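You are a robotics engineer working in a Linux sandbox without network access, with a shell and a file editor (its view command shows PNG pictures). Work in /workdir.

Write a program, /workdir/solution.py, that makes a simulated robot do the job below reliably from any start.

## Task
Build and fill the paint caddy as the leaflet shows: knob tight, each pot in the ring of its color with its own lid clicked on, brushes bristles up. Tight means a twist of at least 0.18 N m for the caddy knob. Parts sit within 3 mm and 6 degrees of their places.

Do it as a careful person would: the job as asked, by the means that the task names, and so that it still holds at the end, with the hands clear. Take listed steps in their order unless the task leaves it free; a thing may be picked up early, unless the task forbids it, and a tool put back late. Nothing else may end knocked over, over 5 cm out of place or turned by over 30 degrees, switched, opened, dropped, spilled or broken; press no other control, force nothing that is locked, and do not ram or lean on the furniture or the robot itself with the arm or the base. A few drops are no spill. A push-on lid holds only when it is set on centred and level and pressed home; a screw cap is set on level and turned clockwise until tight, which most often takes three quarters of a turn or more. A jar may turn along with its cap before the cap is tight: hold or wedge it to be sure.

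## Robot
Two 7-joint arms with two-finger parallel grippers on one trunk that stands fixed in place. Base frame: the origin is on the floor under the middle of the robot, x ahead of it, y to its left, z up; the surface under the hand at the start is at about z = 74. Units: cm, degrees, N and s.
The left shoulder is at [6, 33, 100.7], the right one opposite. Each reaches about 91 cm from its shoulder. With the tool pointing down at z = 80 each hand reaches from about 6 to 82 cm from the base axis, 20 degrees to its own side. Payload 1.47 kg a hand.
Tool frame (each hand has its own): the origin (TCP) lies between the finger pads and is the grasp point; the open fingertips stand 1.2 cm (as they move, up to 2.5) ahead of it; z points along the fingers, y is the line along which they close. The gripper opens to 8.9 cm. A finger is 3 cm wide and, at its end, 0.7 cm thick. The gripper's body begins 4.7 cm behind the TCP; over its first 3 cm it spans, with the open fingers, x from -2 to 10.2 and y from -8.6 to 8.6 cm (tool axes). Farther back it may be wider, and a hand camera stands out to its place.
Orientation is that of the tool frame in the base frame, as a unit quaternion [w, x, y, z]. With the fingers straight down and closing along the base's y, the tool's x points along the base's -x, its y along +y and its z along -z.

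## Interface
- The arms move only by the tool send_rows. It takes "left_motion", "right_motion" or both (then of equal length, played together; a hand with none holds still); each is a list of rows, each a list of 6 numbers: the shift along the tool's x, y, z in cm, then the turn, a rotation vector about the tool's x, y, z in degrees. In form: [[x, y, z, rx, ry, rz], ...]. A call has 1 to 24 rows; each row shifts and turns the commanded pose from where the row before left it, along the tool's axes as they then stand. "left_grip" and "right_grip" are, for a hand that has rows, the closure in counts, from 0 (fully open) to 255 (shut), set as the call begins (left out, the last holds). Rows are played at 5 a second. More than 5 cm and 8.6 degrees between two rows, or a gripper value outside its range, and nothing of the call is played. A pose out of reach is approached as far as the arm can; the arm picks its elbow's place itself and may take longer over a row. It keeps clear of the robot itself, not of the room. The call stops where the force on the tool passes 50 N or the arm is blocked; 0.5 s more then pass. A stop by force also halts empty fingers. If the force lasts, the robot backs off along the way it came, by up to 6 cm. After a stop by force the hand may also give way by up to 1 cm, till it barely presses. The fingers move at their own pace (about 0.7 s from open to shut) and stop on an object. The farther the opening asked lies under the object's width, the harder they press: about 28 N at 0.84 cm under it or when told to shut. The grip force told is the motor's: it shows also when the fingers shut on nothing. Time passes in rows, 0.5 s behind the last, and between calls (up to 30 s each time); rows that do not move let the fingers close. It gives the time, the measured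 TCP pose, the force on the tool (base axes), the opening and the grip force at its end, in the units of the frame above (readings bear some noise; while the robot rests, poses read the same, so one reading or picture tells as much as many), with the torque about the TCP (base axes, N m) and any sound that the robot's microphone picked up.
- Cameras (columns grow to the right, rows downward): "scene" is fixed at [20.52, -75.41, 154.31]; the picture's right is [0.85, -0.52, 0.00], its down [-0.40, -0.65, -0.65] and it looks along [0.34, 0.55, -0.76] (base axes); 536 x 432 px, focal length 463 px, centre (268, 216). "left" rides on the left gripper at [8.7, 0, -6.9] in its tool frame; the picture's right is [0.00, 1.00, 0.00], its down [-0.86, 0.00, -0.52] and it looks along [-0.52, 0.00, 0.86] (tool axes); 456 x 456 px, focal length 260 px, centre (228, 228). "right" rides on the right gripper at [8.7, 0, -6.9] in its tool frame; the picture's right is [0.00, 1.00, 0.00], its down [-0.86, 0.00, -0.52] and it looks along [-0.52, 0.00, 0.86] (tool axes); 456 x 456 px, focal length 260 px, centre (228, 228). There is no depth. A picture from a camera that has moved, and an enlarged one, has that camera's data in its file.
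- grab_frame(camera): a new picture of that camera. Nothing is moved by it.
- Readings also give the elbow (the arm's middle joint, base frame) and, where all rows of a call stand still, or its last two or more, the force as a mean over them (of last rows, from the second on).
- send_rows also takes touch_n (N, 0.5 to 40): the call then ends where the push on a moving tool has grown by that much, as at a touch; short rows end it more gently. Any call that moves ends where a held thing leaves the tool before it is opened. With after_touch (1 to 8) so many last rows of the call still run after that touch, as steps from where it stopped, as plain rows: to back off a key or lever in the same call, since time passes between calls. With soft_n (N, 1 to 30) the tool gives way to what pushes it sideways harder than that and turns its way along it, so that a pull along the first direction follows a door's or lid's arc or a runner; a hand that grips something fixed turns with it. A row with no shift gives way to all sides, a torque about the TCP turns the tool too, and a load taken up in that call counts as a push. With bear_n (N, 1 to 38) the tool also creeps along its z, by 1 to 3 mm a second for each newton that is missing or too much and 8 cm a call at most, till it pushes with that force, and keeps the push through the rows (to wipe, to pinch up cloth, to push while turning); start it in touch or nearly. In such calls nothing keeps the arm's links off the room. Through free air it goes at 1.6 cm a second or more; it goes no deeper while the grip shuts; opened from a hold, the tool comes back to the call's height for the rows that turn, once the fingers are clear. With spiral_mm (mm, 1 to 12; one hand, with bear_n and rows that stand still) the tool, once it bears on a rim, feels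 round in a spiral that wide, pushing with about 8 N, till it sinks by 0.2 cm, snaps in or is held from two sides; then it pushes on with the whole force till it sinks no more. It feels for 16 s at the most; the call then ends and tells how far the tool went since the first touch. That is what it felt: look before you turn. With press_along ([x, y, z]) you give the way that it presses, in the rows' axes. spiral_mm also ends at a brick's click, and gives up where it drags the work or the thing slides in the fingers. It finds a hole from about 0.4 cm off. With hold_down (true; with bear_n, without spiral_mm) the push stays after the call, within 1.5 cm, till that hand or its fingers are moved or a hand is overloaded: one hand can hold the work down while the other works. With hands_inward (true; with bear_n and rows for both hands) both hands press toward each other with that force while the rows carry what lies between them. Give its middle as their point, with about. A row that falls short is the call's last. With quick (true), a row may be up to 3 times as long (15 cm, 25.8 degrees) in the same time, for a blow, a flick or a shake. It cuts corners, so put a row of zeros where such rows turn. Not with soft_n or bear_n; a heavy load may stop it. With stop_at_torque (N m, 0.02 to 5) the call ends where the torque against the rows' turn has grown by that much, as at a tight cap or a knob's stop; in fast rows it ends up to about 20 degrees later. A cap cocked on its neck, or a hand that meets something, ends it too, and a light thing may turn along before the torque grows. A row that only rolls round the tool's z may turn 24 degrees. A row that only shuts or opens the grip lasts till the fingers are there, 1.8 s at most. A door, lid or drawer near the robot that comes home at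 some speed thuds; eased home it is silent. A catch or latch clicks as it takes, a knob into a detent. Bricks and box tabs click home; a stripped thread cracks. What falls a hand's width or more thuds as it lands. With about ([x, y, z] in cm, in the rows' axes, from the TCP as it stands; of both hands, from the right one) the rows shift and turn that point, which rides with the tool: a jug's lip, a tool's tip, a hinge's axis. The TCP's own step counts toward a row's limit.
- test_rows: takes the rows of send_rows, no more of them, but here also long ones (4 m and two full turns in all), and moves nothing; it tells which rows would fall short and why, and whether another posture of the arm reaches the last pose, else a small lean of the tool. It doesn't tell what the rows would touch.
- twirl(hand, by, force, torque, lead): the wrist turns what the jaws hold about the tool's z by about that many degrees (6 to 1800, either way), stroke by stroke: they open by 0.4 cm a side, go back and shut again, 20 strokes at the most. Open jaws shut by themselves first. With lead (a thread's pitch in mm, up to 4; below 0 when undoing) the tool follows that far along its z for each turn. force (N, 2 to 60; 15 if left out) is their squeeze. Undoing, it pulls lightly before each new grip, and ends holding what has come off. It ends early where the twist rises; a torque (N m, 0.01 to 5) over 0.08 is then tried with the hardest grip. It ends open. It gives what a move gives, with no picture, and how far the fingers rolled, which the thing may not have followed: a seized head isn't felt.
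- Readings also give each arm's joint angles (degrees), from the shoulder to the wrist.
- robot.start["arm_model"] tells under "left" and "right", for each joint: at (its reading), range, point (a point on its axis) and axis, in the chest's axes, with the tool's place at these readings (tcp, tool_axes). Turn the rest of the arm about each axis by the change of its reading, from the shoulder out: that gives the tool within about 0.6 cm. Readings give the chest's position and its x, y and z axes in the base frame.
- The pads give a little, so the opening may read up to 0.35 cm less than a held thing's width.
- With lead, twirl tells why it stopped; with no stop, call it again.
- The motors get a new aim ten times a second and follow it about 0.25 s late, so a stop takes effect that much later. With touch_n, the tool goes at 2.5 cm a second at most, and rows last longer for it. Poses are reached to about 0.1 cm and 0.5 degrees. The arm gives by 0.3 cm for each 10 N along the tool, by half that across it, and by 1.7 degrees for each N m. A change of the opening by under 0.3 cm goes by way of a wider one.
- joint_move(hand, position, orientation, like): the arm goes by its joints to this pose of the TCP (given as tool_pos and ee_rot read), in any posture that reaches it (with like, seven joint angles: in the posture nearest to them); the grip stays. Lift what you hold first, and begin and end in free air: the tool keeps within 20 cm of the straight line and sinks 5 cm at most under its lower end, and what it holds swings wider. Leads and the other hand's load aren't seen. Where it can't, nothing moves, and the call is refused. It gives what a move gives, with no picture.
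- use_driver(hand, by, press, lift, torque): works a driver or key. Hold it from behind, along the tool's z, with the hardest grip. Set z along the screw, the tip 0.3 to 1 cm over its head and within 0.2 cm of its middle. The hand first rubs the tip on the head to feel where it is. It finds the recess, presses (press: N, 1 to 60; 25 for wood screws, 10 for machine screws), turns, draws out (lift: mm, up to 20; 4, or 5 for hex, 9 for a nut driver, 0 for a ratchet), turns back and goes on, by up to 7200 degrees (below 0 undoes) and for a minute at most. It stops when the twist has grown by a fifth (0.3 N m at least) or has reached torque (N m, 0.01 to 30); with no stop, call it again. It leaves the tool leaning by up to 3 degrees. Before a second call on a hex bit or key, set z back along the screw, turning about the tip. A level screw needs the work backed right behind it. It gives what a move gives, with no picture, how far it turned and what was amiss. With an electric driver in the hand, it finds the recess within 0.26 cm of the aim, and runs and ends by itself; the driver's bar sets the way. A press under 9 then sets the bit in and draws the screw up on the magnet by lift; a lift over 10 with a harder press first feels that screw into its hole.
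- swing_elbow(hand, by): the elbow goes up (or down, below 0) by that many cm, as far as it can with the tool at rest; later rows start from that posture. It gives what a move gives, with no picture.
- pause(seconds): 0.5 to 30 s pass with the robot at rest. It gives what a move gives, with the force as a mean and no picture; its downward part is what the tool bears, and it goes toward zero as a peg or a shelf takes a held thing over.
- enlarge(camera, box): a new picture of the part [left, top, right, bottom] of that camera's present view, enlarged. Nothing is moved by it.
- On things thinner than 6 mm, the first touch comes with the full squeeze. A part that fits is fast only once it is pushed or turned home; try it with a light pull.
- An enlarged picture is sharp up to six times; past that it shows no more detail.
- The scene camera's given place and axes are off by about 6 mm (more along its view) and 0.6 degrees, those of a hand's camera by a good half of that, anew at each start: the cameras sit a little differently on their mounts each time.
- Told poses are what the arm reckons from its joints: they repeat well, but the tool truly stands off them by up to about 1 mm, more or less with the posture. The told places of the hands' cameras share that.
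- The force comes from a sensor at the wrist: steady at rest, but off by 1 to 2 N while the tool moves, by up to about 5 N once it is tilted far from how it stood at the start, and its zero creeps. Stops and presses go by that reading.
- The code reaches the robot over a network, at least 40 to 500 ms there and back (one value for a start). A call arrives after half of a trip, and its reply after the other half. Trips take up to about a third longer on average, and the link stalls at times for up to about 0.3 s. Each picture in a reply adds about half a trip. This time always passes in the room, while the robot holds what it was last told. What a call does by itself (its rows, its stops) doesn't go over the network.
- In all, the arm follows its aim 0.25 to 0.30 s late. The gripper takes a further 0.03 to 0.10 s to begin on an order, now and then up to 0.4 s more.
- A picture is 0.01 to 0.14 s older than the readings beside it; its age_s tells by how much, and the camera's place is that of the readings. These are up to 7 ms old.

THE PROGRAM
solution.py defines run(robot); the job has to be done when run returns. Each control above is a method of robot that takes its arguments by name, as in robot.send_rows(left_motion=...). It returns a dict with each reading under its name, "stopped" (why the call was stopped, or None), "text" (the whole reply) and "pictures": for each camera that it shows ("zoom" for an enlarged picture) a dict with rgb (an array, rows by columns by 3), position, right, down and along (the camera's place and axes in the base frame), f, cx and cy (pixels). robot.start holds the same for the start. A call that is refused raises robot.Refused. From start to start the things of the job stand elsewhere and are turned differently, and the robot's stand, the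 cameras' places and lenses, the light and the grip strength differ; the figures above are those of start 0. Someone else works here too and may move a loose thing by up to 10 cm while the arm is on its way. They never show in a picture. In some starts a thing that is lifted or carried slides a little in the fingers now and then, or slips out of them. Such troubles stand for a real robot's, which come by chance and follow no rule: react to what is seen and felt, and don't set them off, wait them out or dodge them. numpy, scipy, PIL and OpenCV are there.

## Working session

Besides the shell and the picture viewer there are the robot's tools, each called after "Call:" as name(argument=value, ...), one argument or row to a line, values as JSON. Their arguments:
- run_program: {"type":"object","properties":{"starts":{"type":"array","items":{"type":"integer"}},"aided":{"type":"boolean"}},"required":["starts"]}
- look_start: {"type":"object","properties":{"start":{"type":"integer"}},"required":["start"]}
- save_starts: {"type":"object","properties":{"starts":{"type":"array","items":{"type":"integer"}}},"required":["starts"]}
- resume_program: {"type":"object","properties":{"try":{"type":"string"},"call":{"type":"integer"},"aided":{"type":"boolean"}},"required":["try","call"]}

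Start 0 reads:
time_s: 0.0
left_tool_pos: [42.74, 17.79, 103.79]
left_ee_rot: [0.0, -0.001, 1.0, 0.0]
left_wrist_force: [0.0, 0.0, 0.0]
left_moment: [0.0, 0.0, 0.0]
left_opening: 8.89
left_gripper_force: 0.0
left_joint angles: [39.3, -16.4, -14.7, 121.5, -4.3, 74.3, -153.7]
left_elbow: [4.21, 36.2, 130.19]
right_tool_pos: [43.75, -14.87, 99.52]
right_ee_rot: [0.0, -0.003, 1.0, 0.001]
right_wrist_force: [0.0, 0.0, 0.0]
right_moment: [0.0, 0.0, 0.0]
right_opening: 8.89
right_gripper_force: 0.0
right_joint angles: [83.6, -18.5, -52.1, 123.4, -15.5, 68.9, -141.7]
right_elbow: [9.4, -39.69, 129.52]
chest position: [0.01, -0.01, 100.69]
chest axes: [[1.0, 0.0004, 0.0], [-0.0004, 1.0, 0.0], [0.0, 0.0, 1.0]]
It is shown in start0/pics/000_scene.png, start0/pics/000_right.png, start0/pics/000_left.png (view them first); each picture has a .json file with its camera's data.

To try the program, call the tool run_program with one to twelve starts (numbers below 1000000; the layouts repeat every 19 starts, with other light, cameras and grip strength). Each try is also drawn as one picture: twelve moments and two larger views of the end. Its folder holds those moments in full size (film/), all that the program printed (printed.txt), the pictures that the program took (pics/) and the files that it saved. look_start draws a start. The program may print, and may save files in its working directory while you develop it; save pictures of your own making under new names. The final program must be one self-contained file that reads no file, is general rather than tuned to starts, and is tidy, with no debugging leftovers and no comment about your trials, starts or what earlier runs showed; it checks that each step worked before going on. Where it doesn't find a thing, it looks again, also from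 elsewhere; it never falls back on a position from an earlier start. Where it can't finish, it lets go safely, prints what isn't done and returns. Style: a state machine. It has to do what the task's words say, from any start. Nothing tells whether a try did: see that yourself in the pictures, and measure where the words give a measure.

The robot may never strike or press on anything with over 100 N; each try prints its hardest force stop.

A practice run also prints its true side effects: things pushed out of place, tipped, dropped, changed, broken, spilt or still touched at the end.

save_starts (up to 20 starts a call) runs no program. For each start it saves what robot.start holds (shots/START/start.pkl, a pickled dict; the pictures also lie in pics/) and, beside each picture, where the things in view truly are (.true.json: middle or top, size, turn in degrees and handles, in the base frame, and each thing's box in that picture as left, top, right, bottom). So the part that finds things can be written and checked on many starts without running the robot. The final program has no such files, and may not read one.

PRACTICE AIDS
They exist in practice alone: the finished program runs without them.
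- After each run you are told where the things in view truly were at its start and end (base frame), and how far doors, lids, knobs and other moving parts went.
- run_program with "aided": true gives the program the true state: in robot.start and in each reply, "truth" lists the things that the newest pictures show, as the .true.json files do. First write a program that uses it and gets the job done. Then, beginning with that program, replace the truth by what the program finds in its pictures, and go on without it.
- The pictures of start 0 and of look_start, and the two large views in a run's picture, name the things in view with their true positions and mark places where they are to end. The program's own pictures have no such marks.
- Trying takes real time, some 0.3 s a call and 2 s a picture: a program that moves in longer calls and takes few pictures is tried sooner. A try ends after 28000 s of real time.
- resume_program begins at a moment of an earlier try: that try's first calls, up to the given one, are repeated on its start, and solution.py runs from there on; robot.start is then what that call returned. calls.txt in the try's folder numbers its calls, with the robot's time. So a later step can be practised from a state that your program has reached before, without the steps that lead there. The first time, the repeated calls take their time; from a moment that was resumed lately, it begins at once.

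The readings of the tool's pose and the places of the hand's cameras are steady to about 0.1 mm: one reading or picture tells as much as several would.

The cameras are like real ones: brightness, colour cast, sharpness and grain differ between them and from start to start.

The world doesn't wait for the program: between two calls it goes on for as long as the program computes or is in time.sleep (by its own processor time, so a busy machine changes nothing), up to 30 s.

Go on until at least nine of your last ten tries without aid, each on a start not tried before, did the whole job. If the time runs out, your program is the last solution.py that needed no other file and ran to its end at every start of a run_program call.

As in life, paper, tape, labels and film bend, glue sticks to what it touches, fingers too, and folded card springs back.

```bash
cd /workdir; ls -laR . | head -50; cat start0/pics/*.json; nproc; free -g; python3 -V
```

```text
.:
total 16
drwxr-xr-x  4 agent agent 4096 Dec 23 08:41 .
drwxr-xr-x 22 root  root  4096 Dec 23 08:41 ..
drwxr-xr-x  2 agent agent 4096 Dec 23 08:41 pics
drwxr-xr-x  3 agent agent 4096 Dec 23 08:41 start0

./pics:
total 8
drwxr-xr-x 2 agent agent 4096 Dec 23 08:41 .
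drwxr-xr-x 4 agent agent 4096 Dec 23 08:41 ..

./start0:
total 12
drwxr-xr-x 3 agent agent 4096 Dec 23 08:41 .
drwxr-xr-x 4 agent agent 4096 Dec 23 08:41 ..
drwxr-xr-x 2 agent agent 4096 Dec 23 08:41 pics

./start0/pics:
total 1004
drwxr-xr-x 2 agent agent   4096 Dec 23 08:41 .
drwxr-xr-x 3 agent agent   4096 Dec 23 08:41 ..
-rw-r--r-- 1 agent agent    192 Jan  1  1970 000_left.json
-rw-r--r-- 1 agent agent 322924 Jan  1  1970 000_left.png
-rw-r--r-- 1 agent agent    192 Jan  1  1970 000_right.json
-rw-r--r-- 1 agent agent 322804 Jan  1  1970 000_right.png
-rw-r--r-- 1 agent agent    195 Jan  1  1970 000_scene.json
-rw-r--r-- 1 agent agent 358798 Jan  1  1970 000_scene.png
{"position": [34.2, 17.66, 110.82], "right": [-0.0005, 1.0, 0.0005], "down": [0.8554, 0.0002, 0.5179], "along": [0.5179, 0.0007, -0.8554], "f": 259.8, "cx": 228.0, "cy": 228.0, "age_s": 0.098}{"position": [34.98, -14.94, 106.4], "right": [-0.0054, 1.0, 0.002], "down": [0.8555, 0.0035, 0.5179], "along": [0.5178, 0.0044, -0.8555], "f": 259.8, "cx": 228.0, "cy": 228.0, "age_s": 0.079}{"position": [20.52, -75.41, 154.31], "right": [0.8545, -0.5194, 0.0], "down": [-0.3951, -0.65, -0.6492], "along": [0.3372, 0.5548, -0.7606], "f": 462.6, "cx": 268.0, "cy": 216.0, "age_s": 0.084}2
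               total        used        free      shared  buff/cache   available
Mem:               3           0           3           0           0           3
Swap:              0           0           0
Python 3.13.15
```

View /workdir/start0/pics/000_scene.png

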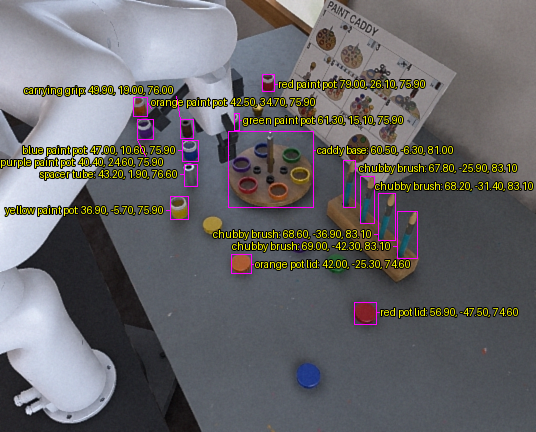

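View /workdir/start0/pics/000_right.png

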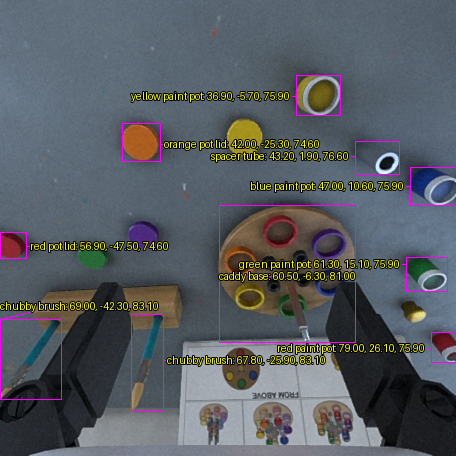

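View /workdir/start0/pics/000_left.png

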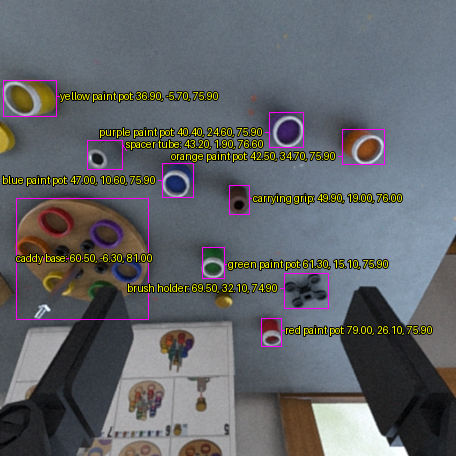

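Call:
save_starts(
  starts=[0,1,2,3,4,5,6,7,8,9,10,11,12,13,14,15,16,17,18],
)

```text
shots/0: start.pkl, pics/000_scene.true.json, pics/000_right.true.json, pics/000_left.true.json
shots/1: start.pkl, pics/000_scene.true.json, pics/000_right.true.json, pics/000_left.true.json
shots/2: start.pkl, pics/000_scene.true.json, pics/000_right.true.json, pics/000_left.true.json
shots/3: start.pkl, pics/000_scene.true.json, pics/000_right.true.json, pics/000_left.true.json
shots/4: start.pkl, pics/000_scene.true.json, pics/000_right.true.json, pics/000_left.true.json
shots/5: start.pkl, pics/000_scene.true.json, pics/000_right.true.json, pics/000_left.true.json
shots/6: start.pkl, pics/000_scene.true.json, pics/000_right.true.json, pics/000_left.true.json
shots/7: start.pkl, pics/000_scene.true.json, pics/000_right.true.json, pics/000_left.true.json
shots/8: start.pkl, pics/000_scene.true.json, pics/000_right.true.json, pics/000_left.true.json
shots/9: start.pkl, pics/000_scene.true.json, pics/000_right.true.json, pics/000_left.true.json
shots/10: start.pkl, pics/000_scene.true.json, pics/000_right.true.json, pics/000_left.true.json
shots/11: start.pkl, pics/000_scene.true.json, pics/000_right.true.json, pics/000_left.true.json
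shots/12: start.pkl, pics/000_scene.true.json, pics/000_right.true.json, pics/000_left.true.json
shots/13: start.pkl, pics/000_scene.true.json, pics/000_right.true.json, pics/000_left.true.json
shots/14: start.pkl, pics/000_scene.true.json, pics/000_right.true.json, pics/000_left.true.json
shots/15: start.pkl, pics/000_scene.true.json, pics/000_right.true.json, pics/000_left.true.json
shots/16: start.pkl, pics/000_scene.true.json, pics/000_right.true.json, pics/000_left.true.json
shots/17: start.pkl, pics/000_scene.true.json, pics/000_right.true.json, pics/000_left.true.json
shots/18: start.pkl, pics/000_scene.true.json, pics/000_right.true.json, pics/000_left.true.json
```

```bash
cd /workdir; ls -R shots/0; cat shots/0/pics/000_scene.true.json; echo; cat shots/0/pics/000_left.true.json; echo; cat shots/0/pics/000_right.true.json; python3 -c "
import pickle
s=pickle.load(open('shots/0/start.pkl','rb'))
for k,v in s.items():
    if k=='pictures':
        for c,p in v.items(): print(c,{a:(b.shape if hasattr(b,'shape') else b) for a,b in p.items()})
    else: print(k,repr(v))
"; pip list 2>/dev/null
```

```text
shots/0:
pics
start.pkl

shots/0/pics:
000_left.json
000_left.png
000_left.true.json
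000_right.json
000_right.png
000_right.true.json
000_scene.json
000_scene.png
000_scene.true.json
{"time_s": 0.0, "things": [{"name": "caddy base", "centre": [60.5, -6.3, 81.0], "size": [20.4, 20.4, 14.0], "yaw": -77.0, "tilt": 0, "foot_top_z": [74.0, 88.0], "box": [228, 131, 313, 207]}, {"name": "red paint pot", "centre": [79.0, 26.1, 75.9], "size": [3.6, 3.6, 3.8], "yaw": 150.0, "tilt": 0, "foot_top_z": [74.0, 77.8], "box": [262, 74, 274, 91]}, {"name": "orange paint pot", "centre": [42.5, 34.7, 75.9], "size": [3.6, 3.6, 3.8], "yaw": -114.0, "tilt": 0, "foot_top_z": [74.0, 77.8], "box": [133, 97, 147, 116]}, {"name": "yellow paint pot", "centre": [36.9, -5.7, 75.9], "size": [3.6, 3.6, 3.8], "yaw": -161.0, "tilt": 0, "foot_top_z": [74.0, 77.8], "box": [170, 196, 188, 219]}, {"name": "green paint pot", "centre": [61.3, 15.1, 75.9], "size": [3.6, 3.6, 3.8], "yaw": 85.0, "tilt": 0, "foot_top_z": [74.0, 77.8], "box": [234, 113, 239, 130]}, {"name": "blue paint pot", "centre": [47.0, 10.6, 75.9], "size": [3.6, 3.6, 3.8], "yaw": -38.0, "tilt": 0, "foot_top_z": [74.0, 77.8], "box": [182, 140, 198, 161]}, {"name": "purple paint pot", "centre": [40.4, 24.6, 75.9], "size": [3.6, 3.6, 3.8], "yaw": 172.0, "tilt": 0, "foot_top_z": [74.0, 77.8], "box": [137, 119, 153, 139]}, {"name": "spacer tube", "centre": [43.2, 1.9, 76.6], "size": [2.3, 2.2, 5.2], "yaw": 76.0, "tilt": 0, "foot_top_z": [74.0, 79.2], "box": [184, 164, 197, 186]}, {"name": "brush holder", "centre": [69.5, 32.1, 74.9], "size": [6.8, 6.8, 1.8], "yaw": 26.0, "tilt": 0, "foot_top_z": [74.0, 75.8]}, {"name": "carrying grip", "centre": [49.9, 19.0, 76.0], "size": [2.7, 2.6, 4.0], "yaw": 149.0, "tilt": 0, "foot_top_z": [74.0, 78.0], "box": [180, 119, 193, 138]}, {"name": "chubby brush", "centre": [67.8, -25.9, 83.1], "size":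 [1.3, 1.3, 17.1], "yaw": 94.0, "tilt": 0, "foot_top_z": [74.6, 91.7], "box": [343, 160, 355, 207]}, {"name": "chubby brush", "centre": [68.2, -31.4, 83.1], "size": [1.3, 1.3, 17.1], "yaw": 164.0, "tilt": 0, "foot_top_z": [74.6, 91.7], "box": [360, 176, 374, 223]}, {"name": "chubby brush", "centre": [68.6, -36.9, 83.1], "size": [1.3, 1.3, 17.1], "yaw": -126.0, "tilt": 0, "foot_top_z": [74.6, 91.7], "box": [378, 193, 395, 240]}, {"name": "chubby brush", "centre": [69.0, -42.3, 83.1], "size": [1.3, 1.3, 17.1], "yaw": -56.0, "tilt": 0, "foot_top_z": [74.6, 91.7], "box": [397, 211, 417, 258]}, {"name": "red pot lid", "centre": [56.9, -47.5, 74.6], "size": [4.1, 4.1, 1.2], "yaw": -115.0, "tilt": 0, "foot_top_z": [74.0, 75.1], "box": [354, 302, 376, 324]}, {"name": "orange pot lid", "centre": [42.0, -25.3, 74.6], "size": [4.1, 4.1, 1.2], "yaw": -164.0, "tilt": 0, "foot_top_z": [74.0, 75.1], "box": [231, 254, 251, 273]}]}
{"time_s": 0.0, "things": [{"name": "caddy base", "centre": [60.5, -6.3, 81.0], "size": [20.4, 20.4, 14.0], "yaw": -77.0, "tilt": 0, "foot_top_z": [74.0, 88.0], "box": [16, 198, 148, 319]}, {"name": "red paint pot", "centre": [79.0, 26.1, 75.9], "size": [3.6, 3.6, 3.8], "yaw": 150.0, "tilt": 0, "foot_top_z": [74.0, 77.8], "box": [261, 318, 281, 346]}, {"name": "orange paint pot", "centre": [42.5, 34.7, 75.9], "size": [3.6, 3.6, 3.8], "yaw": -114.0, "tilt": 0, "foot_top_z": [74.0, 77.8], "box": [342, 129, 384, 164]}, {"name": "yellow paint pot", "centre": [36.9, -5.7, 75.9], "size": [3.6, 3.6, 3.8], "yaw": -161.0, "tilt": 0, "foot_top_z": [74.0, 77.8], "box": [3, 80, 56, 116]}, {"name": "green paint pot", "centre": [61.3, 15.1, 75.9], "size": [3.6, 3.6, 3.8], "yaw": 85.0, "tilt": 0, "foot_top_z": [74.0, 77.8], "box": [202, 247, 224, 278]}, {"name": "blue paint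 pot", "centre": [47.0, 10.6, 75.9], "size": [3.6, 3.6, 3.8], "yaw": -38.0, "tilt": 0, "foot_top_z": [74.0, 77.8], "box": [162, 163, 193, 197]}, {"name": "purple paint pot", "centre": [40.4, 24.6, 75.9], "size": [3.6, 3.6, 3.8], "yaw": 172.0, "tilt": 0, "foot_top_z": [74.0, 77.8], "box": [269, 112, 303, 147]}, {"name": "spacer tube", "centre": [43.2, 1.9, 76.6], "size": [2.3, 2.2, 5.2], "yaw": 76.0, "tilt": 0, "foot_top_z": [74.0, 79.2], "box": [87, 140, 122, 169]}, {"name": "brush holder", "centre": [69.5, 32.1, 74.9], "size": [6.8, 6.8, 1.8], "yaw": 26.0, "tilt": 0, "foot_top_z": [74.0, 75.8], "box": [284, 273, 328, 308]}, {"name": "carrying grip", "centre": [49.9, 19.0, 76.0], "size": [2.7, 2.6, 4.0], "yaw": 149.0, "tilt": 0, "foot_top_z": [74.0, 78.0], "box": [229, 185, 249, 214]}, {"name": "chubby brush", "centre": [67.8, -25.9, 83.1], "size": [1.3, 1.3, 17.1], "yaw": 94.0, "tilt": 0, "foot_top_z": [74.6, 91.7]}, {"name": "chubby brush", "centre": [68.2, -31.4, 83.1], "size": [1.3, 1.3, 17.1], "yaw": 164.0, "tilt": 0, "foot_top_z": [74.6, 91.7]}, {"name": "chubby brush", "centre": [68.6, -36.9, 83.1], "size": [1.3, 1.3, 17.1], "yaw": -126.0, "tilt": 0, "foot_top_z": [74.6, 91.7]}, {"name": "chubby brush", "centre": [69.0, -42.3, 83.1], "size": [1.3, 1.3, 17.1], "yaw": -56.0, "tilt": 0, "foot_top_z": [74.6, 91.7]}, {"name": "red pot lid", "centre": [56.9, -47.5, 74.6], "size": [4.1, 4.1, 1.2], "yaw": -115.0, "tilt": 0, "foot_top_z": [74.0, 75.1]}, {"name": "orange pot lid", "centre": [42.0, -25.3, 74.6], "size": [4.1, 4.1, 1.2], "yaw": -164.0, "tilt": 0, "foot_top_z": [74.0, 75.1]}]}
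{"time_s": 0.0, "things": [{"name": "caddy base", "centre": [60.5, -6.3, 81.0], "size": [20.4, 20.4, 14.0], "yaw": -77.0, "tilt": 0, "foot_top_z": [74.0, 88.0], "box": [219, 205, 355, 342]}, {"name": "red paint pot", "centre": [79.0, 26.1, 75.9], "size": [3.6, 3.6, 3.8], "yaw": 150.0, "tilt": 0, "foot_top_z": [74.0, 77.8], "box": [431, 332, 456, 362]}, {"name": "orange paint pot", "centre": [42.5, 34.7, 75.9], "size": [3.6, 3.6, 3.8], "yaw": -114.0, "tilt": 0, "foot_top_z": [74.0, 77.8]}, {"name": "yellow paint pot", "centre": [36.9, -5.7, 75.9], "size": [3.6, 3.6, 3.8], "yaw": -161.0, "tilt": 0, "foot_top_z": [74.0, 77.8], "box": [296, 75, 340, 115]}, {"name": "green paint pot", "centre": [61.3, 15.1, 75.9], "size": [3.6, 3.6, 3.8], "yaw": 85.0, "tilt": 0, "foot_top_z": [74.0, 77.8], "box": [406, 257, 447, 291]}, {"name": "blue paint pot", "centre": [47.0, 10.6, 75.9], "size": [3.6, 3.6, 3.8], "yaw": -38.0, "tilt": 0, "foot_top_z": [74.0, 77.8], "box": [410, 167, 456, 205]}, {"name": "purple paint pot", "centre": [40.4, 24.6, 75.9], "size": [3.6, 3.6, 3.8], "yaw": 172.0, "tilt": 0, "foot_top_z": [74.0, 77.8]}, {"name": "spacer tube", "centre": [43.2, 1.9, 76.6], "size": [2.3, 2.2, 5.2], "yaw": 76.0, "tilt": 0, "foot_top_z": [74.0, 79.2], "box": [355, 141, 399, 174]}, {"name": "brush holder", "centre": [69.5, 32.1, 74.9], "size": [6.8, 6.8, 1.8], "yaw": 26.0, "tilt": 0, "foot_top_z": [74.0, 75.8]}, {"name": "carrying grip", "centre": [49.9, 19.0, 76.0], "size": [2.7, 2.6, 4.0], "yaw": 149.0, "tilt": 0, "foot_top_z": [74.0, 78.0]}, {"name": "chubby brush", "centre": [67.8, -25.9, 83.1], "size": [1.3, 1.3, 17.1], "yaw": 94.0, "tilt": 0, "foot_top_z": [74.6, 91.7], "box": [131, 314, 163, 411]}, {"name": "chubby brush", "centre": [68.2, -31.4, 83.1], "size": [1.3, 1.3, 17.1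], "yaw": 164.0, "tilt": 0, "foot_top_z": [74.6, 91.7]}, {"name": "chubby brush", "centre": [68.6, -36.9, 83.1], "size": [1.3, 1.3, 17.1], "yaw": -126.0, "tilt": 0, "foot_top_z": [74.6, 91.7]}, {"name": "chubby brush", "centre": [69.0, -42.3, 83.1], "size": [1.3, 1.3, 17.1], "yaw": -56.0, "tilt": 0, "foot_top_z": [74.6, 91.7], "box": [0, 319, 61, 399]}, {"name": "red pot lid", "centre": [56.9, -47.5, 74.6], "size": [4.1, 4.1, 1.2], "yaw": -115.0, "tilt": 0, "foot_top_z": [74.0, 75.1], "box": [0, 232, 26, 258]}, {"name": "orange pot lid", "centre": [42.0, -25.3, 74.6], "size": [4.1, 4.1, 1.2], "yaw": -164.0, "tilt": 0, "foot_top_z": [74.0, 75.1], "box": [122, 123, 160, 161]}]}stopped None
text 'time_s: 0.0\nleft_tool_pos: [42.74, 17.79, 103.79]\nleft_ee_rot: [0.0, -0.001, 1.0, 0.0]\nleft_wrist_force: [0.0, 0.0, 0.0]\nleft_moment: [0.0, 0.0, 0.0]\nleft_opening: 8.89\nleft_gripper_force: 0.0\nleft_joint angles: [39.3, -16.4, -14.7, 121.5, -4.3, 74.3, -153.7]\nleft_elbow: [4.21, 36.2, 130.19]\nright_tool_pos: [43.75, -14.87, 99.52]\nright_ee_rot: [0.0, -0.003, 1.0, 0.001]\nright_wrist_force: [0.0, 0.0, 0.0]\nright_moment: [0.0, 0.0, 0.0]\nright_opening: 8.89\nright_gripper_force: 0.0\nright_joint angles: [83.6, -18.5, -52.1, 123.4, -15.5, 68.9, -141.7]\nright_elbow: [9.4, -39.69, 129.52]\nchest position: [0.01, -0.01, 100.69]\nchest axes: [[1.0, 0.0004, 0.0], [-0.0004, 1.0, 0.0], [0.0, 0.0, 1.0]]'
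time_s 0.0
left_tool_pos [42.74, 17.79, 103.79]
left_ee_rot [0.0, -0.001, 1.0, 0.0]
left_wrist_force [0.0, 0.0, 0.0]
left_moment [0.0, 0.0, 0.0]
left_opening 8.89
left_gripper_force 0.0
left_joint angles [39.3, -16.4, -14.7, 121.5, -4.3, 74.3, -153.7]
left_elbow [4.21, 36.2, 130.19]
right_tool_pos [43.75, -14.87, 99.52]
right_ee_rot [0.0, -0.003, 1.0, 0.001]
right_wrist_force [0.0, 0.0, 0.0]
right_moment [0.0, 0.0, 0.0]
right_opening 8.89
right_gripper_force 0.0
right_joint angles [83.6, -18.5, -52.1, 123.4, -15.5, 68.9, -141.7]
right_elbow [9.4, -39.69, 129.52]
chest position [0.01, -0.01, 100.69]
chest axes [[1.0, 0.0004, 0.0], [-0.0004, 1.0, 0.0], [0.0, 0.0, 1.0]]
scene {'position': (3,), 'right': (3,), 'down': (3,), 'along': (3,), 'f': 462.6, 'cx': 268.0, 'cy': 216.0, 'age_s': 0.084, 'rgb': (432, 536, 3)}
right {'position': (3,), 'right': (3,), 'down': (3,), 'along': (3,), 'f': 259.8, 'cx': 228.0, 'cy': 228.0, 'age_s': 0.079, 'rgb': (456, 456, 3)}
left {'position': (3,), 'right': (3,), 'down': (3,), 'along': (3,), 'f': 259.8, 'cx': 228.0, 'cy': 228.0, 'age_s': 0.098, 'rgb': (456, 456, 3)}
arm_model {'left': {'at': [39.26, -16.36, -14.71, 121.51, -4.26, 74.32, -153.66], 'range': [[-175.0, 175.0], [-116.0, 118.0], [-175.0, 175.0], [-3.0, 181.0], [-175.0, 175.0], [-95.0, 178.0], [-175.0, 175.0]], 'point': [[6.0, 33.0, 0.0], [6.0, 33.0, 0.0], [-0.39, 38.22, 28.11], [4.22, 36.17, 29.54], [35.92, 21.17, 27.77], [35.92, 21.17, 27.77], [42.75, 17.8, 18.07]], 'axis': [[0.0, 0.0, -1.0], [0.6328, 0.7743, 0.0], [0.2181, -0.1783, -0.9595], [0.4234, 0.9031, -0.0715], [-0.8636, 0.4262, 0.2692], [0.4425, 0.8967, -0.0001], [-0.0009, 0.0005, 1.0]], 'slides': [False, False, False, False, False, False, False], 'tcp': [42.76, 17.79, 3.09], 'tool_axes': [[-1.0, -0.0012, -0.0009], [-0.0012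, 1.0, -0.0005], [0.0009, -0.0005, -1.0]]}, 'right': {'at': [83.57, -18.52, -52.15, 123.39, -15.55, 68.88, -141.71], 'range': [[-175.0, 175.0], [-116.0, 118.0], [-175.0, 175.0], [-3.0, 181.0], [-175.0, 175.0], [-95.0, 178.0], [-175.0, 175.0]], 'point': [[6.0, -33.0, 0.0], [6.0, -33.0, 0.0], [4.96, -42.25, 27.78], [9.42, -39.68, 28.81], [37.78, -19.67, 23.48], [37.78, -19.67, 23.48], [43.73, -14.92, 13.79]], 'axis': [[0.0, 0.0, 1.0], [-0.9937, 0.1119, 0.0], [-0.0355, -0.3156, 0.9482], [-0.526, 0.8127, 0.2508], [0.7291, 0.5827, -0.359], [-0.6241, 0.7813, 0.0006], [0.0006, 0.0013, -1.0]], 'slides': [False, False, False, False, False, False, False], 'tcp': [43.74, -14.9, -1.19], 'tool_axes': [[-1.0, -0.0057, -0.0006], [-0.0057, 1.0, 0.0013], [0.0006, 0.0013, -1.0]]}}
```

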